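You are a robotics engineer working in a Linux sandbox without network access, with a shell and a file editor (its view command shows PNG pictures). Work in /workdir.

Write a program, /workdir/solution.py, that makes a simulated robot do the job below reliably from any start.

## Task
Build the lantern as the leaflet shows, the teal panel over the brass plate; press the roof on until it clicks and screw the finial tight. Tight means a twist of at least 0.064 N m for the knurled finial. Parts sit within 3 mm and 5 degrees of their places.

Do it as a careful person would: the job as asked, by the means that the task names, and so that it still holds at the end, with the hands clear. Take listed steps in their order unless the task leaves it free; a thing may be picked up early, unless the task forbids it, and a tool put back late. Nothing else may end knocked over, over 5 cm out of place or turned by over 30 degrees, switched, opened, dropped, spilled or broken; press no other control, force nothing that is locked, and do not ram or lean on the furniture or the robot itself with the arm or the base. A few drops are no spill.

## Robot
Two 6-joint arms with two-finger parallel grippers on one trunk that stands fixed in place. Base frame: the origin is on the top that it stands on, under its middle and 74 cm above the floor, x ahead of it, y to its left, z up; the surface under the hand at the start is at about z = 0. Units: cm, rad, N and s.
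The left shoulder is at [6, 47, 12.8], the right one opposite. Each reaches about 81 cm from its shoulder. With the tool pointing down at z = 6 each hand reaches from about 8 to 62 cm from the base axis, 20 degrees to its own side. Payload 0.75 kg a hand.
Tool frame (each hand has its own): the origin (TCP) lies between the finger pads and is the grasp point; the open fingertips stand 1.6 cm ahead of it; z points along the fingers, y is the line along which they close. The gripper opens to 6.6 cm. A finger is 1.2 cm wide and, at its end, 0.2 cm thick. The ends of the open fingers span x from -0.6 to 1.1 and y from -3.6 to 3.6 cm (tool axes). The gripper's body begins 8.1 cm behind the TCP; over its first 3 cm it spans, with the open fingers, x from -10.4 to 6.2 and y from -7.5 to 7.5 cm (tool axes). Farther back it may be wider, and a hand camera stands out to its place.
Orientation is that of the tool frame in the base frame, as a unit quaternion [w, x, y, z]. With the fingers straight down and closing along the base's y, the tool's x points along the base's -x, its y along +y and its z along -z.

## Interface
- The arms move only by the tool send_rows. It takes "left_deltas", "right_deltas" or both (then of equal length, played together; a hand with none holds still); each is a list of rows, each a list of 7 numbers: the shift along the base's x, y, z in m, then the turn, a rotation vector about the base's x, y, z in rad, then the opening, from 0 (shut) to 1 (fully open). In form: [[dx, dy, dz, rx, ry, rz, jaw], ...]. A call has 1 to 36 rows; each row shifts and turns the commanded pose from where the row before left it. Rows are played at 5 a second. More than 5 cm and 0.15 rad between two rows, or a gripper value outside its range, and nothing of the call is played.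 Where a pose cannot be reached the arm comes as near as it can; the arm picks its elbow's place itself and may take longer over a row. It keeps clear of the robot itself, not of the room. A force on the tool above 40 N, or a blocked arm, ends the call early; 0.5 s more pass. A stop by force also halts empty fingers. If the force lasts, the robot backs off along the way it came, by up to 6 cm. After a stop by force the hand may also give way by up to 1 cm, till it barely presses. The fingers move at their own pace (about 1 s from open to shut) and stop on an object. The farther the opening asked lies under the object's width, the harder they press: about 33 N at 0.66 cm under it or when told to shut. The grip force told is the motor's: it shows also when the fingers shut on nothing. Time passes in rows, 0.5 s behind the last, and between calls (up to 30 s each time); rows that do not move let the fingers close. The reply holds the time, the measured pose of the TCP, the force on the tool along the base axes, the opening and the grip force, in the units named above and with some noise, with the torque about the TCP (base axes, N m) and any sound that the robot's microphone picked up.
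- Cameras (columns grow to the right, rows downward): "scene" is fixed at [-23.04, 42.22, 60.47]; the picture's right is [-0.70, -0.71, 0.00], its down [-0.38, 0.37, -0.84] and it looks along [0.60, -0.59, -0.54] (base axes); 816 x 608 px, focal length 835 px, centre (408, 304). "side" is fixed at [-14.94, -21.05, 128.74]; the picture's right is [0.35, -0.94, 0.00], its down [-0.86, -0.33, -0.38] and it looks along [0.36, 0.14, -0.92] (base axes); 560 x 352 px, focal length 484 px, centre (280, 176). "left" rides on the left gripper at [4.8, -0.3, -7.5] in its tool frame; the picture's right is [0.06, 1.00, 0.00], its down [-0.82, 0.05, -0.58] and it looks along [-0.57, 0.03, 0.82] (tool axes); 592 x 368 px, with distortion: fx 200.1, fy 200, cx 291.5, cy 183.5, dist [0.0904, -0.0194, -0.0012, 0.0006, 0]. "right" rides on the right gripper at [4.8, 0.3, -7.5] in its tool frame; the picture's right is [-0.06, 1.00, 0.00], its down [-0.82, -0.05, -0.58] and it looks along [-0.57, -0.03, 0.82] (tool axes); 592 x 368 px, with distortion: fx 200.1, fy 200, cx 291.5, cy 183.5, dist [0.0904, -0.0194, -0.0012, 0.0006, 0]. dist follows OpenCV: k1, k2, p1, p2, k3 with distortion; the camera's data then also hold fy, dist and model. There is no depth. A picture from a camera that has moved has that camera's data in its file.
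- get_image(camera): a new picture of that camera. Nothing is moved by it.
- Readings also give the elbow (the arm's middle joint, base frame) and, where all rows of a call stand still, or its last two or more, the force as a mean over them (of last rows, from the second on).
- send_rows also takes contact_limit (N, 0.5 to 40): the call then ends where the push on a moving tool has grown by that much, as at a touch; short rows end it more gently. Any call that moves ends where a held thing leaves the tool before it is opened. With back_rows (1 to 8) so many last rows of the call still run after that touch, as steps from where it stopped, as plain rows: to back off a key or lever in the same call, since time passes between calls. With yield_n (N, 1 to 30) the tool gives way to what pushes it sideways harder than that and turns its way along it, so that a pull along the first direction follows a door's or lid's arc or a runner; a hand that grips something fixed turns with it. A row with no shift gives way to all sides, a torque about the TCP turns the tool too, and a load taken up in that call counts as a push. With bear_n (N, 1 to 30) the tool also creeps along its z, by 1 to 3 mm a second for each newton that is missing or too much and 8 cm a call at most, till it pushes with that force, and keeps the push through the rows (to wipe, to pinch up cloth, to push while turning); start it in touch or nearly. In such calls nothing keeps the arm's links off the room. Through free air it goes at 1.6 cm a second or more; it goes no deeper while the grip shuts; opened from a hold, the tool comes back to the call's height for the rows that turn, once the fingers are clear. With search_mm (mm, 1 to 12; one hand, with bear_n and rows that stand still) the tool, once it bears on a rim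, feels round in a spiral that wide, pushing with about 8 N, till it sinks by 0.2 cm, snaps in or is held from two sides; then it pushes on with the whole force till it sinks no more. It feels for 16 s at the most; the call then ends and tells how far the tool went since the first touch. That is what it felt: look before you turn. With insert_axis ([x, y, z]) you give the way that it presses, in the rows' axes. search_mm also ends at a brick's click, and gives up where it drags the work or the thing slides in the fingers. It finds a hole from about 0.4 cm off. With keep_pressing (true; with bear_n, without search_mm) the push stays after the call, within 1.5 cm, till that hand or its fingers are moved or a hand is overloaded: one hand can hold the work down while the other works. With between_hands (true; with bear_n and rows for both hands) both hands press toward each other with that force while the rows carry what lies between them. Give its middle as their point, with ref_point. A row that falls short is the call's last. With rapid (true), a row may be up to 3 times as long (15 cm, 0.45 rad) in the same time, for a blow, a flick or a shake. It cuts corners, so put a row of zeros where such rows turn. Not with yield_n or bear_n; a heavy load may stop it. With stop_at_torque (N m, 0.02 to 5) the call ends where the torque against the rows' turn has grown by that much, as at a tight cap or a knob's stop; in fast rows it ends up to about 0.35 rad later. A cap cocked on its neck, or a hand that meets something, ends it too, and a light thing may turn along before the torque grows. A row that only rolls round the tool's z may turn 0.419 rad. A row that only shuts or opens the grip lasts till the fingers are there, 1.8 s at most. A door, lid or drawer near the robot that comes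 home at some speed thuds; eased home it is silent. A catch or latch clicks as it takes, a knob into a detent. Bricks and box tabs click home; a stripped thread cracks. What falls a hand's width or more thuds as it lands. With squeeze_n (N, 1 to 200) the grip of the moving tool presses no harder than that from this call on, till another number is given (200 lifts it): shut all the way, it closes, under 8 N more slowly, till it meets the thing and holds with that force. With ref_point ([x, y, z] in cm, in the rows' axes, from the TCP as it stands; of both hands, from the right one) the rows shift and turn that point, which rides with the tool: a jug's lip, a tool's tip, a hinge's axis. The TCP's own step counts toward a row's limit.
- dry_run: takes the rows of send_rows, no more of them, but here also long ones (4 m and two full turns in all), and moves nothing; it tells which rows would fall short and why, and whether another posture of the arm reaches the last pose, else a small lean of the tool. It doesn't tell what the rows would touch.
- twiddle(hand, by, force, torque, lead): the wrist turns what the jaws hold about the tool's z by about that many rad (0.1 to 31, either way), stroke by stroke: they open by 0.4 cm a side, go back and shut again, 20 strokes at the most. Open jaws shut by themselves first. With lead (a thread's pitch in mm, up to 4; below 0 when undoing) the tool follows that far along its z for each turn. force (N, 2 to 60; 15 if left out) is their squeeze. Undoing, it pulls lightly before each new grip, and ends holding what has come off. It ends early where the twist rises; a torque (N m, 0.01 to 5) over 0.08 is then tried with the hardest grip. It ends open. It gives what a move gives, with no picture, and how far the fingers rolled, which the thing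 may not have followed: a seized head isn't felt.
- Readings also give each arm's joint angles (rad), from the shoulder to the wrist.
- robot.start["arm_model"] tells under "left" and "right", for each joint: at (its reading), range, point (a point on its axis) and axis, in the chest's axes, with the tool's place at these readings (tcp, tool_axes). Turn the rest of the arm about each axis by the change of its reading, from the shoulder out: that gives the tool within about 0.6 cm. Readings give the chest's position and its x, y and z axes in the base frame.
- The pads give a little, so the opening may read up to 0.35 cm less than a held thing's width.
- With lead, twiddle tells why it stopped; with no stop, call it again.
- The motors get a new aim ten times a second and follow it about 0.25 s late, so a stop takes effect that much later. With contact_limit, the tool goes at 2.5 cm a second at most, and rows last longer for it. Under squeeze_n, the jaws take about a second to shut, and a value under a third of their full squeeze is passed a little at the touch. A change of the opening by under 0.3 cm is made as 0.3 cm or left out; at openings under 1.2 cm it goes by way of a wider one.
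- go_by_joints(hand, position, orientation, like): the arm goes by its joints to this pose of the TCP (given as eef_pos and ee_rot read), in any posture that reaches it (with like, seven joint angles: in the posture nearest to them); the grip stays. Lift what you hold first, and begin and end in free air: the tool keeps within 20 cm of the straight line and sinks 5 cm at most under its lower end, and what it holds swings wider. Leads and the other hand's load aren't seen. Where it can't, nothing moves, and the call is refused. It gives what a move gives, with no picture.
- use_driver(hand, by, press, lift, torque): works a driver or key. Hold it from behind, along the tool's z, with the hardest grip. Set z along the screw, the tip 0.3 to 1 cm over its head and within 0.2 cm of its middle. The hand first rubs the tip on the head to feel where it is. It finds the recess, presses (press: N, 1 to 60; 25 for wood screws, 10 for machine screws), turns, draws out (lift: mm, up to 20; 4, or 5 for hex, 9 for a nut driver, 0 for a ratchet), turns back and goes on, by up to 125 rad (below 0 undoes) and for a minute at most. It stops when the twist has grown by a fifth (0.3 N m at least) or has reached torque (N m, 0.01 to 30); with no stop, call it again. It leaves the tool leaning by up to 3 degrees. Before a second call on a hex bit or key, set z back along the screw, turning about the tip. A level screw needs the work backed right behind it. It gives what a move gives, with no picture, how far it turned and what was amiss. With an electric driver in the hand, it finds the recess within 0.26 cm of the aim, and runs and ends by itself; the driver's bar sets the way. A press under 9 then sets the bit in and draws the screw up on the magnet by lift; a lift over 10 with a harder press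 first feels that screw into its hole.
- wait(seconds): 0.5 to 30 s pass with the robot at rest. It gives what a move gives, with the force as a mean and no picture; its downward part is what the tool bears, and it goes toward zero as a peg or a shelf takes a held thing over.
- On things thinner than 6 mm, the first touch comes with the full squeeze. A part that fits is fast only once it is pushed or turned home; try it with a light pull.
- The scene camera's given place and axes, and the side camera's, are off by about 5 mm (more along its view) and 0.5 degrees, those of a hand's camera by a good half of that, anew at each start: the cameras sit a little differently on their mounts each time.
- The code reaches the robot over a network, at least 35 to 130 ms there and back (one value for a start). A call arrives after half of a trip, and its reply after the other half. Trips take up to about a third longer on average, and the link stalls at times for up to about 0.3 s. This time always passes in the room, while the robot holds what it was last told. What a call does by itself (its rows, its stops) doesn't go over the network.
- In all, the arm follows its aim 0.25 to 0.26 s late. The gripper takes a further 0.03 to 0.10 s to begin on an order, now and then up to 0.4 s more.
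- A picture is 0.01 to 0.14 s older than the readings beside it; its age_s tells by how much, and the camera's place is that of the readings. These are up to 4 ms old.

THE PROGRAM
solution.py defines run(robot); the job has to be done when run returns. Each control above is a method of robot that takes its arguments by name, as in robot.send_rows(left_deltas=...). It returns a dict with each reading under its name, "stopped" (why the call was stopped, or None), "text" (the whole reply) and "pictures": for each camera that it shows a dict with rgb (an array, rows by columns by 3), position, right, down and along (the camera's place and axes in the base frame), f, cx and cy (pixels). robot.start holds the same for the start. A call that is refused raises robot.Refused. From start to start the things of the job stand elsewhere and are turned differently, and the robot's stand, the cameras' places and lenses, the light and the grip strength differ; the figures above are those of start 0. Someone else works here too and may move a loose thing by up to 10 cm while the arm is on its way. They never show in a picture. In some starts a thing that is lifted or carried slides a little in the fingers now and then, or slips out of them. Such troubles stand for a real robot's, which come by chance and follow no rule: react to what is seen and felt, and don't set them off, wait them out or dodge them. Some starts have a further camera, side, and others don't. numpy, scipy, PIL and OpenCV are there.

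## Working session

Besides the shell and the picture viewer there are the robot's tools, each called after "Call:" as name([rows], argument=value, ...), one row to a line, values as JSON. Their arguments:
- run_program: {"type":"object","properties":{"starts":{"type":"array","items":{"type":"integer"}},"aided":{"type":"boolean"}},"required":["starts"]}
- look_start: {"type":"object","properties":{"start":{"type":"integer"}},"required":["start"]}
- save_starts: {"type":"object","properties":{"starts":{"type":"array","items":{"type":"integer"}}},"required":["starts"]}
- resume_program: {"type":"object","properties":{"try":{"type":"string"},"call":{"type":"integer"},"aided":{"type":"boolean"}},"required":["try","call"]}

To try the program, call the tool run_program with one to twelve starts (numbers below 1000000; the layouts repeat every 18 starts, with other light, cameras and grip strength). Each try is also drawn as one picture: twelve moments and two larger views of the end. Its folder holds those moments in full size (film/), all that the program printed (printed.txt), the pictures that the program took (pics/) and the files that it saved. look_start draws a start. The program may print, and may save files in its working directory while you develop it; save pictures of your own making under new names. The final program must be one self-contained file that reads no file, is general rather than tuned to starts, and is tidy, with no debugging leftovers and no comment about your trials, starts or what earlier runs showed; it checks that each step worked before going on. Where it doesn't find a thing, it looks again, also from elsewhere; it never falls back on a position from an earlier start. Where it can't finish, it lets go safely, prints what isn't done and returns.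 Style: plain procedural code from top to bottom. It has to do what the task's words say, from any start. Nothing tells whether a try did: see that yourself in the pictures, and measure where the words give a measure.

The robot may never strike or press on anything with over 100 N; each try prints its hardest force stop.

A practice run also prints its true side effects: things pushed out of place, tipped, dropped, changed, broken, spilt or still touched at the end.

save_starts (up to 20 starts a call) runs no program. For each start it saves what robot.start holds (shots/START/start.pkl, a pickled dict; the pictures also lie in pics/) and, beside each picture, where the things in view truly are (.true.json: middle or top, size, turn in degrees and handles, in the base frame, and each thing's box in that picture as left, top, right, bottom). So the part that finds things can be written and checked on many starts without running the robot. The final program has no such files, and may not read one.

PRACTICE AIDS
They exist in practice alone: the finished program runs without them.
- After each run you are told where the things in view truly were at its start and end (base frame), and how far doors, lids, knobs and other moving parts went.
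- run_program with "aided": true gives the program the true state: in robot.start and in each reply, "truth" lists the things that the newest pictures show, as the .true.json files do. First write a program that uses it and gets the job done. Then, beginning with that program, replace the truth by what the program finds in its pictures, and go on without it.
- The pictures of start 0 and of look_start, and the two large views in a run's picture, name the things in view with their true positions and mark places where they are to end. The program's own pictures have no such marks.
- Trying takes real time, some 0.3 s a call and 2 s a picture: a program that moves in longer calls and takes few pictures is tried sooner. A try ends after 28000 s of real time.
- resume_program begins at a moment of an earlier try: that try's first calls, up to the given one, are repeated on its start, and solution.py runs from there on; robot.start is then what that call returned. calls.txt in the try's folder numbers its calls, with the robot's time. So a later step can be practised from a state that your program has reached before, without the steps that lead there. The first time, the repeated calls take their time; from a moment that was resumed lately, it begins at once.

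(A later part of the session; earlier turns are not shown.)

```bash
cd /workdir; cat dev/p7_job.py
```

```text
# ---------------------------------------------------------------- the leaflet's steps

LIGHT_GRIP = 2.0        # N: a panel can swivel in it, and so follows its grooves without pushing the frame about
STROKE = 5.0            # rad that the wrist turns the finial between two grips
THREAD = 0.65           # how high the finial stands over the roof's collar when it is just set on


def look_at_frame(hand, away):
    """Look at the frame from the hand's own side. Gives the picture and the frame's pose in it, or None."""
    park(other(hand))
    x, y = LOOSE["frame"][:2, 3]
    ARM[hand]["opening"] = FULL_OPENING
    travel(hand, pointing_down(x, y + SIDE[hand] * away, 13, -90 * SIDE[hand]))
    picture = take_picture(hand)
    return picture, see(hand, picture, "frame")


def set_frame(place=WORK_PLACE, taker=None):
    """Stand the frame on a place, with a corner toward the robot. Held by a panel, it is slid there."""
    lift = 0.3 if handles("frame")[0] in PANELS else 2.8
    for _ in range(4):
        hand = take("frame", hand_for("frame") if "frame" in LOOSE else "right", taker)
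        start, opening = tool(hand) @ ARM[hand]["grip"], OPENING[handles("frame")[0]]
        goal = upright(*place, 0, yaw_of(start) + wrap(45 - yaw_of(start), 90))
        down = goal @ inv(ARM[hand]["grip"])
        try:
            move(hand, raised(tool(hand), lift), pace=1.0)
            move(hand, raised(down, lift), pace=min(2.0, 3 * lift))
            settle(hand, down, within=0.15, tries=2, pace=0.8)
        except Slipped as slip:
            print(f"Looking for the frame anew: {slip}.")
        held = tool(hand) @ ARM[hand]["grip"]
        let_go(hand, opening)
        note_place("frame", upright(*held[:2, 3], 0, yaw_of(held)))
        if look_at_frame(hand, 11)[1] is None:
            find("frame", hand)
        if frame_is_at(place):
            return hand
    raise Trouble("the frame can't be set in its place")


def frame_is_at(place):
    return norm(LOOSE["frame"][:2, 3] - place) < 1.3 and abs(wrap(yaw_of(LOOSE["frame"]) - 45, 90)) < 15


def fetch_frame(hand):
    """Find the frame with this free hand, and set it back if it has been moved to where the hand reaches it."""
    find("frame", hand)
    if not frame_is_at(WORK_PLACE) and choose_grasp(hand, "frame") is not None:
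        set_frame()


def plate_scores(picture, frame):
    """For each side of the base that faces the camera: how much yellower and brighter its middle is than its ends."""
    scores = {}
    for side in range(4):
        T = frame @ turn(z=90 * side) @ shift(0, -4.5, 0.75)
        middle = apply(T, [(x, 0, z) for x in (-1, -0.5, 0, 0.5, 1) for z in (-0.1, 0.1)])
        ends = apply(T, [(x, 0, z) for x in (-3, -2.4, 2.4, 3) for z in (-0.1, 0.1)])
        pixels = project(picture, np.vstack([middle, ends]))
        if apply(inv(T), picture["pose"][:3, 3])[1] < -3 and sample(picture["clear"], pixels).min() > 0.99:
            yellow = -sample(picture["tones"], pixels)[:, 1]
            scores[side] = np.median(yellow[:len(middle)]) - np.median(yellow[len(middle):])
    return scores


def find_plate(first_hand):
    """Look at the frame's base from the sides. Gives the turn from the frame's -y side to the one with the brass plate."""
    for away in (11, 15, 7):
        for hand in (first_hand, other(first_hand)):
            picture, seen = look_at_frame(hand, away)
            scores = {} if seen is None else plate_scores(picture, seen)
            if scores and max(scores.values()) > 0.1:
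                return turn(z=90 * max(scores, key=scores.get))
    raise Trouble("the brass plate isn't to be seen")


def see_frame(hand, picture):
    """The frame's pose as the hand sees it; where this picture doesn't show it, it is looked for."""
    frame = see(hand, picture, "frame")
    if frame is None:
        if ARM[hand]["load"]:
            raise Astray("the frame isn't where it was")
        here = inv(LOOSE["frame"]) @ tool(hand)
        if not look_around(hand, "frame"):
            raise Trouble("the frame isn't to be found")
        travel(hand, LOOSE["frame"] @ here)
    return LOOSE["frame"] if frame is None else frame


def hover(hand, place, within, looks=6):
    """Bring the held part to a place over the frame by sight. Gives the frame's pose as the hand sees it."""
    for turns in range(looks):
        picture = take_picture(hand)
        see_load(hand, picture)
        frame = see_frame(hand, picture)
        error = gap(frame @ place, tool(hand) @ ARM[hand]["grip"])
        if turns == looks - 1 and norm(error[:3]) > 1:
            raise Astray(f"the {ARM[hand]['load']} doesn't come to its place")
        if turns == looks - 1 or (norm(error[:2] / within) < 1 and abs(error[2]) < 0.25 and norm(error[3:]) < 0.025):
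            return frame
        carry(hand, frame @ place, pace=1.5)


def lower(hand, *places, pace=0.4, point=(0, 0, 0)):
    """Move the held part through places where it may meet something. Gives how far a point of it ends off the last one."""
    carry(hand, *places, pace=pace, free=False)
    if ARM[hand]["load"] not in PANELS or places[-1][2, 3] > POST_TOP - 0.5:    # deeper down, the posts hide a panel's ends
        see_load(hand, take_picture(hand))
    return apply(tool(hand) @ ARM[hand]["grip"] - places[-1], point) @ places[-1][:3, :3]


def choose_seat(hand, seats, headroom, yaw=0.0):
    frame, grip = LOOSE["frame"], ARM[hand]["grip"]
    goals = reached(hand, [frame @ seat @ inv(grip) for seat in seats], headroom)
    if not goals:
        raise Astray("the frame is out of reach")
    return inv(frame) @ nearest_in_yaw(goals, yaw) @ grip


def leave(hand, seat, opening, rise):
    """Let go of the held part and tell whether it is then seen on its seat; where it isn't, it is gripped again."""
    arm, name = ARM[hand], ARM[hand]["load"]
    FITTED[name] = seat
    let_go(hand, opening, rise)
    for _ in range(2):
        picture = take_picture(hand)
        frame = see_frame(hand, picture)
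        off = see_seat(picture, name, frame)
        if off is not None and abs(off).max() < 0.28:
            return True
        move(hand, raised(frame @ seat @ inv(arm["gripped"]), rise + 1.5))
    del FITTED[name]
    settle(hand, frame @ seat @ inv(arm["gripped"]), within=0.15, tries=2, pace=1.0)
    set_opening(hand, 0)
    arm.update(load=name, grip=arm["gripped"])
    return False


def fit_candle(hand):
    own = yaw_of(tool(hand) @ ARM[hand]["grip"]) - yaw_of(tool(hand))
    seat = choose_seat(hand, [upright(0, 0, FLOOR, yaw + own) for yaw in (0, 90, 180, 270)], 10, 20)
    travel(hand, LOOSE["frame"] @ raised(seat, 9.5) @ inv(ARM[hand]["grip"]))
    frame = hover(hand, raised(seat, 9.2), 0.3)
    for _ in range(8):
        carry(hand, frame @ raised(seat, 0.9), pace=1.5)
        frame = hover(hand, raised(seat, 0.9), 0.12)
        if lower(hand, frame @ seat)[2] < 0.35 and leave(hand, seat, 5.0, 8):
            return
    raise Trouble("the candle doesn't go into its ring")


def near_end(hand):
    """Which end of the held panel, along its own x, is under the hand's camera: 1 or -1."""
    return np.sign(ARM[hand]["gripped"][0, 0])


def leaning(hand, seat, lean, inward, depth):
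    """The held panel's place on the frame, leaning by so many degrees, with its near corner so deep in the groove and so far
    from the groove's back."""
    near = near_end(hand)
    corner = shift(near * PANEL_WIDTH / 2)
    return seat @ shift(-near * inward, 0, POST_TOP - FLOOR - depth) @ corner @ turn(y=near * lean) @ inv(corner)


def runs_free(hand, place):
    """Whether the panel at this place is in both grooves: then it follows a firm push, and is held loosely afterward."""
    for depth in (2, 3.5):
        set_opening(hand, 0)
        lag = lower(hand, raised(place, -depth), pace=0.6)[2]
        if lag > 1.4:
            break
        set_opening(hand, 0, LIGHT_GRIP)
        if lag < 0.7:
            return True
    set_opening(hand, 0)
    return False


def slide_home(hand, frame, seat, place):
    """Slide the panel from this place in the grooves down to its seat; tells whether it is left there."""
    arm = ARM[hand]
    if place[2, 3] < FLOOR + 3.5:
        set_opening(hand, 0, LIGHT_GRIP)
    elif not runs_free(hand, place):      # held up at its far corner, it has swung its top toward the camera
        arm["grip"] = PINCH @ turn(y=-24) @ inv(PINCH) @ arm["gripped"]
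        return False
    for deeper in (0.15, 0.6, 0.6):
        carry(hand, frame @ leaning(hand, seat, -1, -0.12, POST_TOP - FLOOR + deeper), pace=0.8, free=False)
        if leave(hand, seat, 1.8, 4.5):
            return True
    return False


def draw_out(hand):
    """Lift the held panel out of the grooves. Where the frame comes up with it, set that down again and give False."""
    bottom = apply(tool(hand) @ ARM[hand]["grip"], SHAPES[ARM[hand]["load"]][0]["corners"])[:, 2].min()
    rise = POST_TOP + 1.5 - bottom
    move(hand, raised(tool(hand), rise), pace=0.8)
    picture = take_picture(hand)
    found = fit(picture, solids_of("frame"), raised(LOOSE["frame"], rise / 2), spread(1, 1, 2, 6, 4), surroundings("frame"), 14)
    if found["share"] > 0.7 and found["pose"][2, 3] > 1.5:
        move(hand, raised(tool(hand), -found["pose"][2, 3]), pace=0.8, free=False)
        note_place("frame", upright(*found["pose"][:2, 3], 0, yaw_of(found["pose"])))
        return False
    see_load(hand, picture)
    return True


def regrip_panel(hand, place):
    """Open the fingers and, by sight, shut them where they would hold the panel at this place. Gives the frame's pose."""
    set_opening(hand, 2.4)
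    frame = see_frame(hand, take_picture(hand))
    settle(hand, frame @ place @ inv(ARM[hand]["gripped"]), within=0.15, tries=2, pace=0.8)
    set_opening(hand, 0)
    return frame


def unwedge(hand, seat):
    """Level a panel that is cocked between its grooves by a push on its high end, and grip it anew. Gives the frame's pose."""
    arm, name = ARM[hand], ARM[hand]["load"]
    arm["load"] = None
    height = (tool(hand) @ arm["gripped"])[2, 3] - FLOOR
    regrip_panel(hand, seat @ shift(-1.6 * near_end(hand), 0, height))
    move(hand, raised(tool(hand), -np.clip(height - 2, 0, 2)), pace=0.5, free=False)
    move(hand, tool(hand))
    frame = regrip_panel(hand, raised(seat, (tool(hand) @ arm["gripped"])[2, 3] - FLOOR))
    if not holding(hand):       # it has run down by itself
        frame = regrip_panel(hand, seat)
    arm.update(load=name, grip=arm["gripped"])
    return frame


def fit_panel(hand, side):
    """Slide the held panel down the grooves; it leans at first, so that one corner enters after the other."""
    arm = ARM[hand]
    seat = choose_seat(hand, [side @ upright(0, -GROOVE, FLOOR, yaw) for yaw in (0, 180)], 9)
    near = near_end(hand)
    for _ in range(12):
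        travel(hand, LOOSE["frame"] @ leaning(hand, seat, 8, 0.12, -1.0) @ inv(arm["grip"]))
        frame = hover(hand, leaning(hand, seat, 8, 0.12, -0.5), (0.17, 0.08))
        if abs(slip_of(hand)[4]) > 0.17 or slip_of(hand)[2] > 1.0:
            square_panel(hand)
            continue
        corner_in = [frame @ leaning(hand, seat, 8, *stage) for stage in ((0.12, 0.2), (0.03, 0.55))]
        corner_out = [frame @ leaning(hand, seat, 8, *stage) for stage in ((0.8, 0.3), (0.7, -0.7))]
        way_in = [frame @ leaning(hand, seat, *stage) for stage in ((7, -0.25, 0.65), (0, -0.35, 0.9), (-2, -0.25, 2))]
        off = lower(hand, *corner_in, point=(near * PANEL_WIDTH / 2, 0, 0))
        if off[2] > 0.38 or near * off[0] < -0.24:
            carry(hand, *corner_out, pace=0.5)      # by the groove's open side: drawn straight up, the corner can lock in it
            continue
        set_opening(hand, 0, LIGHT_GRIP)
        carry(hand, *way_in, pace=0.4, free=False)
        place = way_in[-1]
        for _ in range(4):
            if slide_home(hand, frame, seat, place):
                return
            if draw_out(hand):
                break
            frame = unwedge(hand, seat)
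            place = tool(hand) @ arm["grip"]
        else:
            name, arm["load"] = arm["load"], None
            raise Trouble(f"the {name} panel sticks in its grooves")
        square_panel(hand)
    raise Trouble(f"the {arm['load']} panel doesn't go into its grooves")


def fit_roof(hand):
    """Set the held roof on the posts and press it until it clicks. It hides the frame, so that is sighted from beside it."""
    seat = choose_seat(hand, [upright(0, 0, POST_TOP - 0.6, yaw) for yaw in (0, 90, 180, 270)], 3, 20)
    for away, x, y in ((11, 0, 0), (13, 0, 0), (11, 0, 0.25), (11, 0, -0.25), (11, 0.25, 0), (11, -0.25, 0)):
        aside = shift(*(LOOSE["frame"] @ seat @ inv(ARM[hand]["grip"]))[:3, 1] * away)
        aside[:3, 3] *= np.sign(aside[1, 3]) * SIDE[hand]
        place = inv(LOOSE["frame"]) @ aside @ LOOSE["frame"] @ raised(seat, 2.2)
        travel(hand, LOOSE["frame"] @ place @ inv(ARM[hand]["grip"]))
        frame = hover(hand, place, 0.5) @ shift(x, y)
        carry(hand, frame @ raised(seat, 2.2), pace=2.0)
        settle(hand, frame @ raised(seat, 1.2) @ inv(ARM[hand]["grip"]))
        NOW["heard"] = ""
        if lower(hand, frame @ seat)[2] < 0.45:
            for force in (20, 26, 30, 30):
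                send(hand, [np.zeros(6)] * 10, bear_n=force)
                if NOW["heard"]:
                    break
            ease_off(hand, force)
        if "snap" in NOW["heard"] or "click" in NOW["heard"]:
            FITTED["roof"] = seat
            return let_go(hand, 4.0)
        move(hand, raised(tool(hand), 2), pace=0.8)
    raise Trouble("the roof doesn't click home")


def wind_back(hand, q):
    """The roll that takes the wrist from the joint angles q to the beginning of a stroke."""
    return np.sign(ARM[hand]["axes"][5][2]) * q[5] - STROKE / 2


def over_stud(hand, frame, height):
    """The tool's pose on the lantern's axis, with the wrist wound back for a stroke."""
    goal = pointing_down(*frame[:2, 3], frame[2, 3] + height)
    if posture(hand, goal) is None:
        raise Astray("the lantern is out of reach")
    return goal @ turn(z=np.degrees(wind_back(hand, posture(hand, goal))))


def fit_finial(hand):
    """Set the held finial on the stud, give it a first stroke and grip it anew."""
    bottom = FITTED["roof"][2, 3] + COLLAR_TOP + THREAD
    held = over_stud(hand, LOOSE["frame"], bottom + 2) @ ARM[hand]["grip"]
    seat = upright(0, 0, bottom, yaw_of(inv(LOOSE["frame"]) @ held))
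    travel(hand, LOOSE["frame"] @ raised(seat, 1.5) @ inv(ARM[hand]["grip"]))
    for _ in range(8):
        frame = hover(hand, raised(seat, 0.85), 0.08)
        if lower(hand, frame @ raised(seat, -0.1), pace=0.25)[2] < 0.27:
            FITTED["finial"] = seat
            ARM[hand]["load"] = None
            roll(hand, STROKE, bear_n=4)
            ease_off(hand, 4)
            return regrip_finial(hand)
        move(hand, raised(tool(hand), 0.8), pace=0.8)
    raise Trouble("the finial doesn't go onto its stud")


def regrip_finial(hand):
    """Open, wind the wrist back and grip the finial anew by sight."""
    set_opening(hand, 3.8)
    roll(hand, wind_back(hand, joints(hand)), 0.4)
    for turns in range(5):
        picture = take_picture(hand)
        frame = follow(hand, picture, "frame", turned=8)
        frame = see_frame(hand, picture) if frame is None else frame
        off = see_seat(picture, "finial", frame)
        if off is not None:
            FITTED["finial"] = raised(FITTED["finial"], off[2])
        goal = over_stud(hand, frame, FITTED["finial"][2, 3] + 0.75 + TIP) @ shift(x=-0.05)
        error = world_gap(tool(hand), goal)
        if turns == 4 or (norm(error[:2]) < 0.15 and abs(error[2]) < 0.25):
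            break
        move(hand, goal)
    set_opening(hand, 0)
    if NOW["reading"][hand + "_width"] < 0.3:
        del FITTED["finial"]
        ARM[hand]["load"] = "finial"
        raise Slipped("the finial has fallen off its stud")


def tighten_finial(hand):
    """Turn the finial stroke by stroke till the twist rises; then try it with a fresh grip and a short turn."""
    stopped = None
    for _ in range(20):
        left, trying = FITTED["finial"][2, 3] - FITTED["roof"][2, 3] - COLLAR_TOP, stopped
        if trying:
            stopped = roll(hand, 0.5, 0.04, bear_n=9, stop_at_torque=0.12)
        else:
            stopped = roll(hand, STROKE, bear_n=6, stop_at_torque=0.1)
        if not stopped:
            ease_off(hand, 9 if trying else 6)
        elif trying and left < 0.25:
            return let_go(hand, 4.4)
        regrip_finial(hand)
    raise Trouble("the finial doesn't come tight")


def pick_up(name):
    """Take a part and lift it; one that lies on its side is turned upright first. Gives the hand that holds it."""
    for _ in range(4):
        hand = take(name, "left" if name in PANELS else "right")
        place = LOOSE.pop(name)
        move(hand, raised(tool(hand), 2.5), pace=0.8)
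        if not lies(place):
            return hand
        if name in PANELS and ARM[hand]["grip"][0, 2] < 0:      # its top points away from the hand's camera
            return hand_over(hand)
        turn_upright(hand)
    raise Trouble(f"the {name} can't be turned upright")


def recover(hand, name):
    """Find a part that has slid out of its grip, and make room to take it. If it's caught by its top, set it down first."""
    arm, width = ARM[hand], NOW["reading"][hand + "_width"]
    FALLEN.add(name)
    if width > 0.35:
        top = max(body["corners"][:, 2].max() for body in SHAPES[name])
        arm.update(width=width, grip=inv(pointing_down(-PAD, 0, top - 1.2 + TIP)))
        stand_aside(hand)
    note_place(name, tool(hand) @ arm["grip"])
    let_go(hand, OPENING[name], 2)
    find(name, hand)
    hand = hand_for(name)
    grasp = choose_grasp(hand, name)
    if grasp is not None and crowding(name, LOOSE[name] @ grasp, placed(SHAPES["frame"] + solids_of("frame"), LOOSE["frame"])):
        set_frame(SIDE_PLACE * (1, -SIDE[hand]), other(hand))
        find(name, hand)


def build_in(name, fit_part, *arguments):
    """Take a part and fit it. Where it slips, it is taken again; where the frame is astray, that is fetched back."""
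    for _ in range(8):
        hand = holder_of(name)
        try:
            if hand and holding(hand):
                fetch_frame(other(hand))
            else:
                if hand:
                    recover(hand, name)
                hand = pick_up(name)
            park(other(hand))
            fit_part(hand, *arguments)
            return hand
        except (Astray, Slipped) as trouble:
            print(f"Beginning the step anew: {trouble}.")
    raise Trouble(f"the {name} can't be brought to the frame")


def clear_hands():
    """Set down what the hands still hold, open them and draw them back."""
    for hand, arm in ARM.items():
        try:
            if arm["load"]:
                stand_aside(hand)
        except (Trouble, NOW["robot"].Refused) as trouble:
            print(f"The {arm['load']} isn't set down: {trouble}.")
        try:
            if arm["opening"] == 0:
                let_go(hand, OPENING[arm["load"] or "finial"])
            park(hand)
        except (Trouble, NOW["robot"].Refused) as trouble:
            print(f"The {hand} hand isn't drawn back: {trouble}.")


def run(robot):
    set_up_arms(robot)
    start_tracking()
    try:
        for hand in ARM:
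            see(hand, hand_picture(hand, robot.start["pictures"][hand]), "frame")
        front = find_plate(set_frame())
        build_in("candle", fit_candle)
        for n, name in enumerate(PANELS):
            build_in(name, fit_panel, front @ turn(z=90 * n))
        build_in("roof", fit_roof)
        tighten_finial(build_in("finial", fit_finial))
        print("The lantern is built.")
    except (Trouble, robot.Refused) as trouble:
        missing = [f"fitting the {name}" for name in ("candle", *PANELS, "roof", "finial") if name not in FITTED]
        print(f"Stopped: {trouble}. Not done: {', '.join(missing + ['tightening the finial'])}.")
    clear_hands()
```

```bash
cd /workdir; cat dev/p5_track.py; cat tmp/r7.py; sed -n 180,200p runs/077_start166/calls.txt | cut -c1-150
```

```text
# ---------------------------------------------------------------- keeping track of the arms' errors and of the parts

LOOSE = {}      # the pose of each part that stands by itself
FITTED = {}     # the pose on the frame of each part that is built in
FALLEN = set()  # the parts that have slipped from the fingers, and so may lie anyhow
SLOT = {"left": slice(0, 8), "right": slice(8, 16), **{name: slice(16 + 6 * n, 22 + 6 * n) for n, name in enumerate(SHAPES)}}
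DOUBT = np.zeros((16 + 6 * len(SHAPES),) * 2)   # covariance of the joints' offsets, the cameras' tilts and the loose poses
PINCH = shift(PAD, 0, 1.0)                      # where the pads hold a part, in the tool's frame
SWINGS = np.array([(0, 0, slid, 0, swung, 0) for slid in np.arange(-0.2, 1.6, 0.1) for swung in np.arange(-0.5, 0.5, 0.01)])
SHIFTS = np.array([(along, 0, slid, 0, 0, 0) for slid in np.arange(-0.4, 0.5, 0.1) for along in np.arange(-2.6, 2.6, 0.04)])


def start_tracking():
    LOOSE.clear()
    FITTED.clear()
    FALLEN.clear()
    DOUBT[:] = 0
    for hand in ARM:
        calibrate_camera(hand)
        reach = forward(hand, joints(hand))[1][:3]
        offsets = inv(np.eye(6) / np.radians(3) ** 2 + reach.T @ reach / 0.6 ** 2)     # degrees at the joints, mm at the tool
        DOUBT[SLOT[hand], SLOT[hand]] = block_diag(offsets, np.eye(2) * np.radians(0.35) ** 2)


def level_spread(T, across, up, tilt, yaw):
    """The covariance of the pose T in its own axes, from its spreads along and about the base's."""
    R = block_diag(T[:3, :3], T[:3, :3])
    return R.T @ spread(across, across, up, tilt, yaw) @ R


def fresh_doubt(name, T):
    """How sure the pose of a part is that has just been spotted; the panels lean in their racks."""
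    if name in FALLEN:
        return level_spread(T, 1.5, 0.35, 3, 15) if name in ("candle", "finial") else level_spread(T, 1.5, 0.7, 10, 10)
    doubt = spread(1.5, 1.5, 0.04, 0.15, 10)
    if name in PANELS:
        doubt[3, 3] = np.radians(2.5) ** 2
    return doubt


def note_place(name, T):
    LOOSE[name] = T
    DOUBT[SLOT[name]] = DOUBT[:, SLOT[name]] = 0
    DOUBT[SLOT[name], SLOT[name]] = fresh_doubt(name, T)


def solids_of(name):
    """The solids by which a part is seen, in its own frame: the frame by all that is built in, and at last by its roof."""
    if name == "frame" and "roof" in FITTED:
        return placed(SHAPES["roof"][:1], FITTED["roof"])
    return SHAPES[name] + [body for part, seat in FITTED.items() if name == "frame" for body in placed(SHAPES[part], seat)]


def surroundings(name, held_too=True):
    """The solids of all other parts, where they are believed to be."""
    poses = {**LOOSE, **{part: LOOSE["frame"] @ seat for part, seat in FITTED.items() if name != "frame" or part == "finial"}}
    poses.update({arm["load"]: tool(hand) @ arm["grip"] for hand, arm in ARM.items() if arm["load"] and held_too})
    return [body for part, T in poses.items() if part != name for body in placed(SHAPES[part], T)]


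def sensitivity(hand, name, T):
    """How the part's pose as the hand's camera sees it depends on the tracked errors, and the noise of that view."""
    at, jacobian = forward(hand, joints(hand))
    turns = np.c_[jacobian[3:], at[:3, :2]]
    shifts = np.c_[jacobian[:3], np.cross(TIP * at[:3, 2], at[:3, :2].T).T] + np.cross(turns.T, T[:3, 3] - at[:3, 3]).T
    H = np.zeros((6, len(DOUBT)))
    H[:, SLOT[name]] = np.eye(6)
    H[:, SLOT[hand]] = -np.vstack([T[:3, :3].T @ shifts, T[:3, :3].T @ turns])
    by_joint = H[:, SLOT[hand]][:, :6] * np.radians(0.04)
    floor = spread(0.02, 0.02, 0.03, 0.12, 0.1) if name == "frame" else spread(0.06, 0.06, 0.15, 0.6, 0.5)
    return H, by_joint @ by_joint.T + floor


def measure(hand, picture, name, guess, own_doubt):
    """Fit a loose part in the hand's picture, from a guess with this much doubt beyond the arm's."""
    H, noise = sensitivity(hand, name, guess)
    doubt = H[:, SLOT[hand]] @ DOUBT[SLOT[hand], SLOT[hand]] @ H[:, SLOT[hand]].T + noise + own_doubt
    others = surroundings(name) + (placed(RACK, guess) if name in PANELS and not lies(guess) else [])
    reach = np.sqrt(doubt[0, 0] + doubt[1, 1]) * picture["lens"]["f"] / norm(guess[:3, 3] - picture["pose"][:3, 3])
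    found = fit(picture, solids_of(name), guess, doubt, others, np.clip(reach, 4, 12 if name in ("frame", "roof") else 6))
    return dict(found, doubt=doubt)


def learn(hand, picture, name, found):
    """Update the arm's errors and the part's pose from a fit. Gives the pose as the hand now sees it."""
    arm, slot, told = ARM[hand], SLOT[name], found["told"]
    H, noise = sensitivity(hand, name, LOOSE[name])
    moved = gap(LOOSE[name], found["pose"])
    evidence = (told + inv(found["doubt"])) @ moved
    DOUBT[SLOT[hand], SLOT[hand]] += np.diag(np.radians([0.02] * 6 + [0] * 2) ** 2)
    expected = H @ DOUBT @ H.T + noise
    if evidence @ (moved - np.linalg.solve(told + inv(expected), evidence)) > 12:
        DOUBT[slot, slot] += level_spread(LOOSE[name], 1, 0, 0, 5)
        expected = H @ DOUBT @ H.T + noise
    gain, left = DOUBT @ H.T @ inv(expected), inv(told + inv(expected))
    change = gain @ left @ evidence
    DOUBT[:] -= gain @ (expected - left) @ gain.T
    for side in ARM:
        ARM[side]["offset"] = ARM[side]["offset"] + change[SLOT[side]][:6]
        tilt = step(np.r_[0, 0, 0, change[SLOT[side]][6:], 0])
        ARM[side]["mount"] = shift(z=TIP) @ tilt @ shift(z=-TIP) @ ARM[side]["mount"]
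    for part in LOOSE:
        LOOSE[part] = LOOSE[part] @ step(change[SLOT[part]])
    in_camera = inv(picture["pose"]) @ found["pose"]
    picture["pose"] = tool(hand) @ arm["mount"]
    return picture["pose"] @ in_camera


def take_picture(hand):
    return hand_picture(hand, NOW["robot"].get_image(camera=hand)["pictures"][hand])


def follow(hand, picture, name, turned=1.5):
    """The part's pose if the picture shows it about where it was last seen, else None."""
    if name not in LOOSE:
        return None
    T = LOOSE[name]
    found = measure(hand, picture, name, T, DOUBT[SLOT[name], SLOT[name]] + level_spread(T, 0.25, 0, 0, turned))
    enough = 0.67 if name in ("frame", "roof") else 0.55
    return learn(hand, picture, name, found) if found["share"] > enough and found["shown"] > 0.25 else None


def guesses_of(picture, name):
    """Where the part may be, going by the picture's colours."""
    if name == "frame":
        part, seat = ("roof", FITTED["roof"]) if "roof" in FITTED else (name, np.eye(4))
        guesses = [T @ inv(seat) for T in search(picture, part, shift(z=seat[2, 3]))]
        before = yaw_of(LOOSE.get(name, seat))      # it has four like sides: keep them as they were
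        return [T @ turn(z=90 * round((before - yaw_of(T)) / 90)) for T in guesses]
    rests = [shift(z=MAT)]
    if name in FALLEN and name in LYING:
        rests = [raised(resting(name, tilt), MAT / 2) for tilt in (0, LYING[name])]
    if name in FALLEN and name in ("candle", "roof"):       # it may have fallen on the frame
        rests.append(shift(z=FLOOR if name == "candle" else POST_TOP))
    return [T for rest in rests for T in search(picture, name, rest)]


def upside_down(picture, name, T):
    """Whether the panel's window is arched at what T takes for its foot; there the window's corners have the panel's colour."""
    corners = [[(x, 0, z + dz) for x in (-1.65, -1.45, 1.45, 1.65) for dz in (-0.1, 0.1)] for z in (1.35, PANEL_HEIGHT - 1.35)]
    foot, top = sample(likeness(picture, name), project(picture, apply(T, corners))).mean(1)
    return foot > top


def spot(hand, picture, name):
    """The part's pose if the picture shows it anywhere, else None."""
    fits = [(measure(hand, picture, name, T, fresh_doubt(name, T)), T) for T in guesses_of(picture, name)]
    enough = {"finial": 0.65, "candle": 0.71}.get(name, 0.75)
    fits = [(found, T) for found, T in fits if found["share"] > enough and found["shown"] > 0.55]
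    if name in PANELS:      # edge-on, a panel looks like any strip of its colour
        fits = [(found, T) for found, T in fits if abs((inv(found["pose"]) @ picture["pose"])[1, 3]) > 2.5]
    if not fits:
        return None
    found, guess = max(fits, key=lambda pair: pair[0]["share"] + 0.3 * np.log(pair[0]["length"]))
    if name in PANELS and lies(guess) and upside_down(picture, name, found["pose"]):
        over = shift(z=PANEL_HEIGHT) @ turn(y=180)
        guess = guess @ over
        found = measure(hand, picture, name, guess, fresh_doubt(name, guess))
    turned = np.degrees(world_gap(guess, found["pose"])[5])
    note_place(name, upright(*found["pose"][:2, 3], guess[2, 3], turned) @ pose(rotation=guess[:3, :3]))
    return learn(hand, picture, name, found)


def see(hand, picture, name):
    seen = follow(hand, picture, name)
    return spot(hand, picture, name) if seen is None else seen


def see_seat(picture, name, frame):
    """How far off its seat the picture shows a part that is built in, or None where it doesn't show it."""
    seat = frame @ FITTED[name]
    found = fit(picture, SHAPES[name], seat, spread(0.05, 0.05, 0.3, 0.3, 0.5), surroundings(name), 5)
    return gap(seat, found["pose"])[:3] if found["share"] > 0.45 else None


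def slip_of(hand):
    """How far the held part is known to have slid and swung in the fingers since it was gripped."""
    return gap(PINCH, ARM[hand]["grip"] @ inv(ARM[hand]["gripped"]) @ PINCH)


def panel_slip(hand, picture, slips):
    """Of these slips in the fingers, the one that best puts the held panel's two ends, seen edge-on, on edges of the picture.

    Gives it with its score, to which each end that is seen adds up to 1.
    """
    arm = ARM[hand]
    name, held = arm["load"], inv(PINCH) @ arm["gripped"]
    corners = apply(held, [(x * PANEL_WIDTH / 2, 0, z) for x in (-1, 1) for z in (0, PANEL_HEIGHT)])
    moved = corners @ Rotation.from_rotvec(slips[:, 3:]).as_matrix().transpose(0, 2, 1) + slips[:, None, :3]
    pixels, offsets = project(picture, apply(tool(hand) @ PINCH, moved)), np.arange(-24, 25) / 4
    scores = -abs(slips - slip_of(hand)) @ [0.15, 0, 0.25, 0, 1.5, 0]
    for down, colours in ((-1, [name]), (1, [name, "iron"])):       # the far end is often in deep shade
        ends = pixels[np.arange(len(slips)), (down * pixels[..., 1]).argmax(1)]
        ways = np.tile([0.0, down], (len(ends), 1))
        marks = np.max([edge_marks(picture, ends, ways, np.full(len(ends), colour), offsets) for colour in colours], axis=0)
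        scores += (marks * np.exp(-0.5 * np.square(offsets / 1.5))).max(1)
    return step(slips[scores.argmax()]), scores.max()


def see_load(hand, picture):
    """Measure how the held part sits in the fingers, where it may have slid or swung; tells whether it is seen there."""
    arm = ARM[hand]
    name, pinch, held = arm["load"], tool(hand) @ PINCH, inv(PINCH) @ arm["gripped"]
    if name in PANELS:
        starts = [panel_slip(hand, picture, SWINGS)[0]]
        spreads = [0.03, 0.02, 0.06, 0.4, 0.4, 0.02]
    else:
        starts = [shift(z=slid) for slid in (0, 0.45, 0.9, -0.45)]
        spreads = [0.04, 0.02, 0.2, 0.02, 2, 3 if name == "roof" else 0.02]
    doubt = np.diag(np.r_[spreads[:3], np.radians(spreads[3:])] ** 2)
    fits = [fit(picture, placed(SHAPES[name], held), pinch @ start, doubt, surroundings(name), 3) for start in starts]
    found = max(fits, key=lambda f: f["share"] - 0.06 * norm(gap(pinch, f["pose"])[:3] - slip_of(hand)[:3]))
    if found["share"] > 0.45:
        arm["grip"] = inv(tool(hand)) @ found["pose"] @ held
    return found["share"] > 0.45


import sys; sys.path.insert(0,'dev')
from lg import *
S=pickle.load(open('tmp/hoverpics.pkl','rb'))
exec(src('p1_geo.py','p2_arm.py','p3_shape.py','p4_see.py','p5_track.py','dbg.py'))
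ims=[]
for k,d,st,e in S:
    if d[-3:]+':'+str(e['n']) not in sys.argv[1:]: continue
    set_up_arms(Fake(st)); restore(globals(),e); h=e['c']
    pic=hand_picture(h,e['p']); T=LOOSE['frame']
    see_load(h,pic)
    f=measure(h,pic,'frame',T,DOUBT[SLOT['frame'],SLOT['frame']]+spread(.25,.25,0,0,1.5))
    ims.append(label(around(showfit(pic,f,2),pic,T,2,190,6),d[-3:]+' %.2f'%f['share']))
    P,N,_,_,_,_,tr=f['dev'][:7]
    pix=project(pic,P-N*0.25); t=sample(pic['tones'],pix)
    print(d,'missed tone',np.percentile(t[tr<0.55],[25,50,75],axis=0).T.round(2).tolist(),'hit',np.median(t[tr>0.55],axis=0), 'cast',np.median(np.log(e['p']['rgb'][-70:-10,10:100]+4.).reshape(-1,3),axis=0))
grid(ims,3,'tmp/a.png')
180 282.6 s send_rows
181 282.7 s get_image
182 284.2 s send_rows
183 284.3 s get_image
184 286.0 s send_rows
185 287.4 s send_rows
186 289.4 s send_rows
187 293.0 s send_rows
188 293.0 s get_image
189 297.6 s send_rows
190 300.4 s send_rows
191 300.4 s get_image
192 308.2 s send_rows
193 308.3 s get_image
194 310.0 s send_rows
195 310.0 s get_image
196 312.2 s send_rows
197 313.5 s send_rows
198 314.9 s send_rows
199 316.6 s send_rows
200 318.1 s send_rows
```

```bash
cd /workdir; cat dev/p4_see.py; cat dev/lg.py dev/dbg.py; sed -n 200,246p runs/077_start166/calls.txt | grep get_image | tr '\n' ';'
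```

```text
# ---------------------------------------------------------------- pictures

# Each colour's tone (log of red / green, of blue / green and of green), and its spread in saturation, hue and brightness.
COLOURS = {
    "black": ((0.01, -0.01, 3.4), (0.1, 0.1, 0.5)),
    "iron": ((-0.06, 0.04, 4.0), (0.06, 0.04, 0.45)),
    "cream": ((0.03, -0.1, 5.1), (0.045, 0.032, 0.5)),
    "copper": ((0.34, -0.33, 4.5), (0.07, 0.035, 0.45)),
    "brass": ((0.19, -0.54, 4.45), (0.15, 0.04, 0.6)),
    "teal": ((-0.46, 0.03, 4.6), (0.15, 0.05, 0.5)),
    "pink": ((0.29, 0.045, 4.6), (0.07, 0.045, 0.5)),
    "gold": ((0.175, -0.44, 4.55), (0.105, 0.025, 0.5)),
    "brown": ((0.22, -0.165, 4.2), (0.07, 0.029, 0.5)),
    "lit iron": ((-0.045, 0.0, 4.8), (0.045, 0.045, 0.3)),
    "lit pink": ((0.15, 0.13, 5.35), (0.1, 0.035, 0.2))}
GAMMA = 1.3
CONTRASTS = np.float32([[0.5, 2.2, 0], [1.0, -2.2, -2.2], [0.2, 0, 2.2]])      # brightness, red - green, blue - green


def project(picture, points):
    """Where points of the base frame show in the picture."""
    lens, seen = picture["lens"], apply(inv(picture["pose"]), points)
    x, y = np.moveaxis(seen[..., :2] / np.maximum(seen[..., 2:], 0.3), -1, 0)
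    k1, k2, p1, p2, k3 = lens.get("dist", np.zeros(5))
    r = np.minimum(x * x + y * y, 3.0)
    gain = 1 + r * (k1 + r * (k2 + r * k3)) + 2 * (p1 * y + p2 * x)
    return np.stack([lens["f"] * (x * gain + p2 * r) + lens["cx"],
                     lens.get("fy", lens["f"]) * (y * gain + p1 * r) + lens["cy"]], -1)


def sample(image, pixels):
    flat = pixels.reshape(-1, 2).astype(np.float32)
    rows = np.resize(flat, (len(flat) // 1000 + 1, 1000, 2))
    values = cv2.remap(image, rows, None, cv2.INTER_LINEAR)
    return values.reshape(-1, *image.shape[2:])[:len(flat)].reshape(*pixels.shape[:-1], *image.shape[2:])


def develop(shot, T, covering=()):
    """A picture ready for use: taken from the pose T, with the pixels marked that the covering solids leave clear."""
    rgb = shot["rgb"].astype(np.float32)
    logs = np.log(cv2.GaussianBlur(rgb, (0, 0), 0.8) + 4)
    picture = dict(lens=shot, pose=T, likeness={}, light=255 * (rgb / 255) ** GAMMA @ CONTRASTS,
                   tones=logs[..., [0, 2, 1]] - logs[..., [1]] * np.float32([1, 1, 0]))
    clear = np.zeros(rgb.shape[:2], np.uint8)
    clear[3:-3, 3:-3] = 1
    for body in covering:
        cv2.fillConvexPoly(clear, cv2.convexHull(project(picture, body["points"]).round().astype(np.int32)), 0)
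    picture["clear"] = cv2.erode(clear, np.ones((5, 5))).astype(np.float32)
    if covering:        # the black fingers in the lower corners show the colour cast
        picture["tones"][..., :2] -= 0.8 * np.median(picture["tones"][-70:-10, np.r_[10:100, -100:-10], :2], axis=(0, 1))
    picture["tones"][..., :2] *= np.exp(0.35 * (picture["tones"][..., 2:] - 4.5))
    return picture


def likeness(picture, colour):
    """For each pixel, from 0 to 1, how well it goes with the colour."""
    if colour not in picture["likeness"]:
        tone, spreads = np.float32(COLOURS[colour])
        a, b = unit(tone[:2])
        off = (picture["tones"] - tone) @ np.float32([[a, -b, 0], [b, a, 0], [0, 0, 1]]) / spreads
        off[..., 1] /= 1 + 2 * np.clip((picture["lens"]["rgb"].max(-1) - 225.0) / 25, 0, 1)      # glare spoils the hue
        picture["likeness"][colour] = 1 / (1 + (np.square(off).sum(-1) / 5) ** 3)
    return picture["likeness"][colour]


def outline(picture, solids, others):
    """Points of the solids' outlines that the picture should show, with their outward normals, colours and
    lengths in pixels, and the share of the whole outline that they make up."""
    eye, rims = picture["pose"][:3, 3], []
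    for body in solids:
        facing = np.einsum("nkj,nj->nk", body["normals"], eye - body["points"])
        rim = facing[:, 0] * facing[:, 1] < 0
        rims.append((body["points"][rim], body["ways"][rim], body["normals"][rim].sum(1), np.full(rim.sum(), body["colour"])))
    points, ways, outward, colours = (np.concatenate(column) for column in zip(*rims))
    normals = unit(np.cross(ways, points - eye))
    normals *= np.sign((normals * outward).sum(1))[:, None]
    pixel = norm(points - eye, axis=1) / picture["lens"]["f"]
    lengths = norm(np.cross(ways, unit(points - eye)), axis=1) / pixel
    rays = np.stack([points + normals * pixel[:, None] * out - eye for out in (-1.5, 0.3, 2.5)])

    def unhidden(bodies):
        depths = [(distance_to(body, eye, rays), (colours == body["colour"]) | ("iron" in colours)) for body in bodies]
        return ~np.any([np.where(alike, np.isfinite(depth[1:]).any(0), (depth < 1).any(0)) for depth, alike in depths], axis=0)

    own = unhidden(solids)
    shown = own & unhidden(others) & (sample(picture["clear"], project(picture, points)) > 0.99)
    return points[shown], normals[shown], colours[shown], lengths[shown], shown.sum() / max(1, own.sum())


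def edge_marks(picture, pixels, ways, colours, offsets):
    """Along each line across the outline: how much each place looks like the edge of a thing of that colour."""
    lines = pixels[:, None] + offsets[:, None] * ways[:, None]
    light = sample(picture["light"], lines)
    slope = norm(gaussian_filter1d(light, 3, axis=1, order=1), axis=-1) * 4
    like = np.zeros(slope.shape)
    for colour in set(colours):
        tones = [tone for tone in (colour, "lit " + colour) if tone in COLOURS]
        like[colours == colour] = np.max([sample(likeness(picture, tone), lines[colours == colour]) for tone in tones], axis=0)
    peaks = (slope >= np.roll(slope, 1, 1)) & (slope > np.roll(slope, -1, 1))
    dark = np.clip((4.3 - sample(picture["tones"], lines)[..., 2]) / 0.3, 0, 1)     # dark edges lose their own colour
    like = np.maximum(like, dark * (colours == "iron")[:, None])
    inside = np.maximum(np.roll(like, 5, 1), np.roll(like, 9, 1))
    outside = np.minimum(np.roll(like, -6, 1), np.roll(like, -10, 1)) * np.where(colours == "cream", 0.6, 1)[:, None]
    marks = peaks * slope ** 2 / (slope ** 2 + np.clip(light[..., 0] / 16, 4, 8) ** 2) * (0.04 + inside * (1 - 0.85 * outside))
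    return marks * (sample(picture["clear"], lines) > 0.5) * (abs(offsets) < offsets[-1] - 2.5)


def fit(picture, solids, guess, doubt, others=(), reach=8.0):
    """Fit the solids' outline to the picture. doubt is the covariance of guess, in its own axes.

    Gives the pose, how much of the outline is shown, its length in pixels, the share of that which lies on edges,
    and what it tells (an inverse covariance).
    """
    T, prior = guess, block_diag(inv(doubt), 1 / 0.5 ** 2)     # the seventh unknown: by how many pixels the edges bloom
    for width in [reach / 2 ** (n / 2) for n in range(12) if reach / 2 ** (n / 2) > 1.2] + [1.0, 0.8]:
        points, normals, colours, lengths, shown = outline(picture, placed(solids, T), others)
        if len(points) < 10:
            return dict(pose=guess, share=0.0, shown=0.0, told=np.zeros((6, 6)))
        pixels = project(picture, points)
        ways = (project(picture, points + normals / 100) - pixels) * 100
        offsets = np.arange(-round(10 * width) - 14, round(10 * width) + 15) / 4
        marks = edge_marks(picture, pixels, unit(ways), colours, offsets)
        local = normals @ T[:3, :3]
        jacobian = np.c_[local, np.cross(apply(inv(T), points), local)] * norm(ways, axis=1, keepdims=True)
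        jacobian = np.c_[jacobian, np.ones(len(points))]
        change, so_far = np.zeros(7), np.r_[gap(guess, T), 0]
        for _ in range(3):
            pull = marks * np.exp(-0.5 * np.square((offsets - (jacobian @ change)[:, None]) / width))
            trust = pull.sum(1) / (pull.sum(1) + 0.15)
            target = pull @ offsets / (pull.sum(1) + 1e-9)
            weighted = jacobian.T * trust * np.minimum(lengths / 2, 1) / (1.2 * width) ** 2
            told = weighted @ jacobian
            change = np.linalg.solve(told + prior, weighted @ target - prior @ so_far)
        T = T @ step(change)
    told = told[:6, :6] - np.outer(told[6, :6], told[6, :6]) / (told + prior)[6, 6]
    return dict(pose=T, share=(trust > 0.55) @ lengths / lengths.sum(), shown=shown, length=lengths.sum(), told=told)


def spread(x, y, z, tilt, yaw):
    """A pose's covariance from its spreads in cm and degrees."""
    return np.diag(np.r_[x, y, z, np.radians([tilt, tilt, yaw])] ** 2)


def camera_pose(shot):
    return pose(shot["position"], Rotation.from_matrix(np.array([shot["right"], shot["down"], shot["along"]]).T).as_matrix())


def calibrate_camera(hand):
    """Find how the hand's camera sits on its mount, from where it sees the fingertips at the start."""
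    start = NOW["robot"].start
    shot = start["pictures"][hand]
    w, x, y, z = start[hand + "_ee_rot"]
    read = pose(start[hand + "_eef_pos"], Rotation.from_quat([x, y, z, w]).as_matrix())
    given = inv(read) @ camera_pose(shot)
    width = NOW["reading"][hand + "_width"]
    tips, rest = placed(fingers(width, 0, 2), inv(given)), placed(fingers(width, 1.9, 5), inv(given))
    found = fit(develop(shot, np.eye(4)), tips, np.eye(4), spread(0.2, 0.2, 0.4, 0.2, 0.2), rest, reach=6)
    ARM[hand]["mount"] = given @ inv(found["pose"])


def hand_picture(hand, shot):
    T = tool(hand)
    return develop(shot, T @ ARM[hand]["mount"], placed(fingers(NOW["reading"][hand + "_width"], 0, 9), T))


def search(picture, name, rest, count=5):
    """Poses of the part, shifted and turned about the vertical from rest, at which the picture has its colour
    inside the outline and not around it; the best first."""
    solids = [s for s in placed(SHAPES[name], rest) if s["colour"] == SHAPES[name][0]["colour"]]
    points = np.vstack([s["points"] for s in solids])
    outward = unit(np.vstack([s["normals"].sum(1) for s in solids]) * np.ptp(points, axis=0))
    lowest, inset = (3.1, 0.85) if name in PANELS and not lies(rest) else (-1, 0.3)     # a panel's foot is hidden by its rack
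    some = np.random.default_rng(0).permutation(np.flatnonzero(points[:, 2] > lowest))[:80]
    probes = np.stack([points[some] - inset * outward[some], points[some] + (inset + 0.4) * outward[some]])
    like = cv2.GaussianBlur(likeness(picture, solids[0]["colour"]) * picture["clear"], (0, 0), 1)
    places = np.array([(x, y, 0) for x in np.arange(4, 50, 0.5) for y in np.arange(-52, 52, 0.5)])
    places = places[norm(places[:, :2] - picture["pose"][:2, 3], axis=1) < 26]
    places = places[sample(like, project(picture, places[:, None] + probes[0, :12])).mean(1) > 0.15]
    scored = []
    for yaw in range(0, 360, 15) if lies(rest) else range(0, SYMMETRY.get(name, 1), 10):
        pixels = project(picture, places[:, None, None] + apply(turn(z=yaw), probes))
        clear = sample(picture["clear"], pixels).sum(2)
        likes = sample(like, pixels)
        if solids[0]["colour"] == "cream":      # that is nearly the table's colour, so a step in tone counts as well
            likes[:, 1] /= 1 + np.square(np.diff(sample(picture["tones"], pixels), axis=1)[:, 0] / (0.05, 0.05, 0.15)).sum(-1)
        means = likes.sum(2) / np.maximum(clear, 55)
        scored += [(score, *place, yaw) for score, place in zip(means[:, 0] - means[:, 1], places) if score > 0.12]
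    poses = []
    for _, *place, yaw in sorted(scored, reverse=True)[:2000]:
        if len(poses) < count and all(norm(T[:3, 3] - place) > 1.4 for T in poses):
            poses.append(upright(*place, yaw))
    return [T @ rest for T in poses]


# helpers to load practice logs
import pickle,glob,sys,types,numpy as np,cv2
np.set_printoptions(precision=2,suppress=True,linewidth=220)
def rundir(n,s=None):
    if n<0: return sorted(glob.glob('/workdir/runs/*'))[n]
    return sorted(glob.glob('/workdir/runs/%03d_start%s'%(n,'*' if s is None else s)))[0]
def load(n,s=None):
    L=pickle.load(open(rundir(n,s)+'/log.pkl','rb'));last=L[0]['r']
    for e in L:
        if e['kind']=='get_image':
            for c,p in e['r']['pictures'].items(): p['rgb']=cv2.imdecode(p['rgb'],-1); e['c']=c; e['p']=p
            e['reading']=last
        elif 'r' in e and 't' in e['r']: last=e['r']
    return L
class Fake:
    def __init__(s,start): s.start=start
def src(*names):
    return ''.join(open('/workdir/dev/'+n).read() for n in names)
def grid(ims,cols,out):
    h=max(i.shape[0] for i in ims);w=max(i.shape[1] for i in ims)
    M=np.zeros((h*((len(ims)+cols-1)//cols),w*cols,3),np.uint8)
    for k,i in enumerate(ims): M[k//cols*h:k//cols*h+i.shape[0],k%cols*w:k%cols*w+i.shape[1]]=i if i.ndim==3 else i[...,None]
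    cv2.imwrite(out,M[...,::-1])
def restore(G,e):
    """put the program's state as it was before the call of entry e"""
    import copy
    st=copy.deepcopy(e['state'])
    for k in ('ARM','LOOSE','FITTED'): G[k].clear(); G[k].update(st[k])
    G['DOUBT'][:]=st['DOUBT']
    G['NOW']['reading']=e['reading']
def entry(L,n): return next(e for e in L if e.get('n')==n)
_src=src
def src(*a):
    return _src(*a).replace('length=lengths.sum(), told=told)','length=lengths.sum(), told=told, dev=(points, normals, jacobian, target - jacobian @ change, trust * np.minimum(lengths / 2, 1), ways, trust))')
def draw(picture, solids, others=(), k=1, crop=None, colour=(0,255,0), im=None):
    if im is None: im=cv2.resize((255*(picture['lens']['rgb']/255.)**0.7).astype(np.uint8),None,fx=k,fy=k,interpolation=cv2.INTER_CUBIC)
    P=outline(picture,solids,list(others))[0]
    for u in project(picture,P) if len(P) else []:
        x,y=((u+0.5)*k).astype(int)
        if 0<=y<im.shape[0] and 0<=x<im.shape[1]: im[y,x]=colour
    return im
def around(im,picture,T,k,r=150,z=3):
    u=(project(picture,apply(T,[0,0,z]))*k).astype(int)
    x0=int(np.clip(u[0]-r,0,im.shape[1]-2*r));y0=int(np.clip(u[1]-r,0,im.shape[0]-2*r))
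    return im[y0:y0+2*r,x0:x0+2*r].copy()
def label(im,t):
    cv2.putText(im,t,(2,12),0,0.42,(255,0,0),1); return im
KEY=dict(frame='lantern frame',candle='battery candle',roof='lantern roof',finial='knurled finial',**{n:n+' lantern panel' for n in PANELS})
def truths(r):
    out={}
    for t in r.get('truth',[]):
        for n,k in KEY.items():
            if t['name']==k: out[n]=upright(*t['centre'][:2],t['foot_top_z'][0],t['yaw'])
    return out
def showfit(pic,f,k=3,like=None):
    im=cv2.resize((255*(pic['lens']['rgb']/255.)**0.7).astype(np.uint8) if like is None else np.repeat((255*likeness(pic,like)).astype(np.uint8)[...,None],3,2),None,fx=k,fy=k,interpolation=cv2.INTER_CUBIC)
    if 'dev' in f:
        for u,t in zip(project(pic,f['dev'][0]),f['dev'][6]):
            cv2.circle(im,tuple(((u+0.5)*k).astype(int).tolist()),1,(0,255,0) if t>0.55 else (255,0,0),-1)
    return im
204 327.8 s get_image;207 333.8 s get_image;210 341.2 s get_image;213 348.4 s get_image;216 355.9 s get_image;219 363.0 s get_image;222 370.3 s get_image;225 377.4 s get_image;228 384.8 s get_image;231 392.1 s get_image;234 399.7 s get_image;237 406.8 s get_image;240 414.4 s get_image;243 421.7 s get_image;
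```

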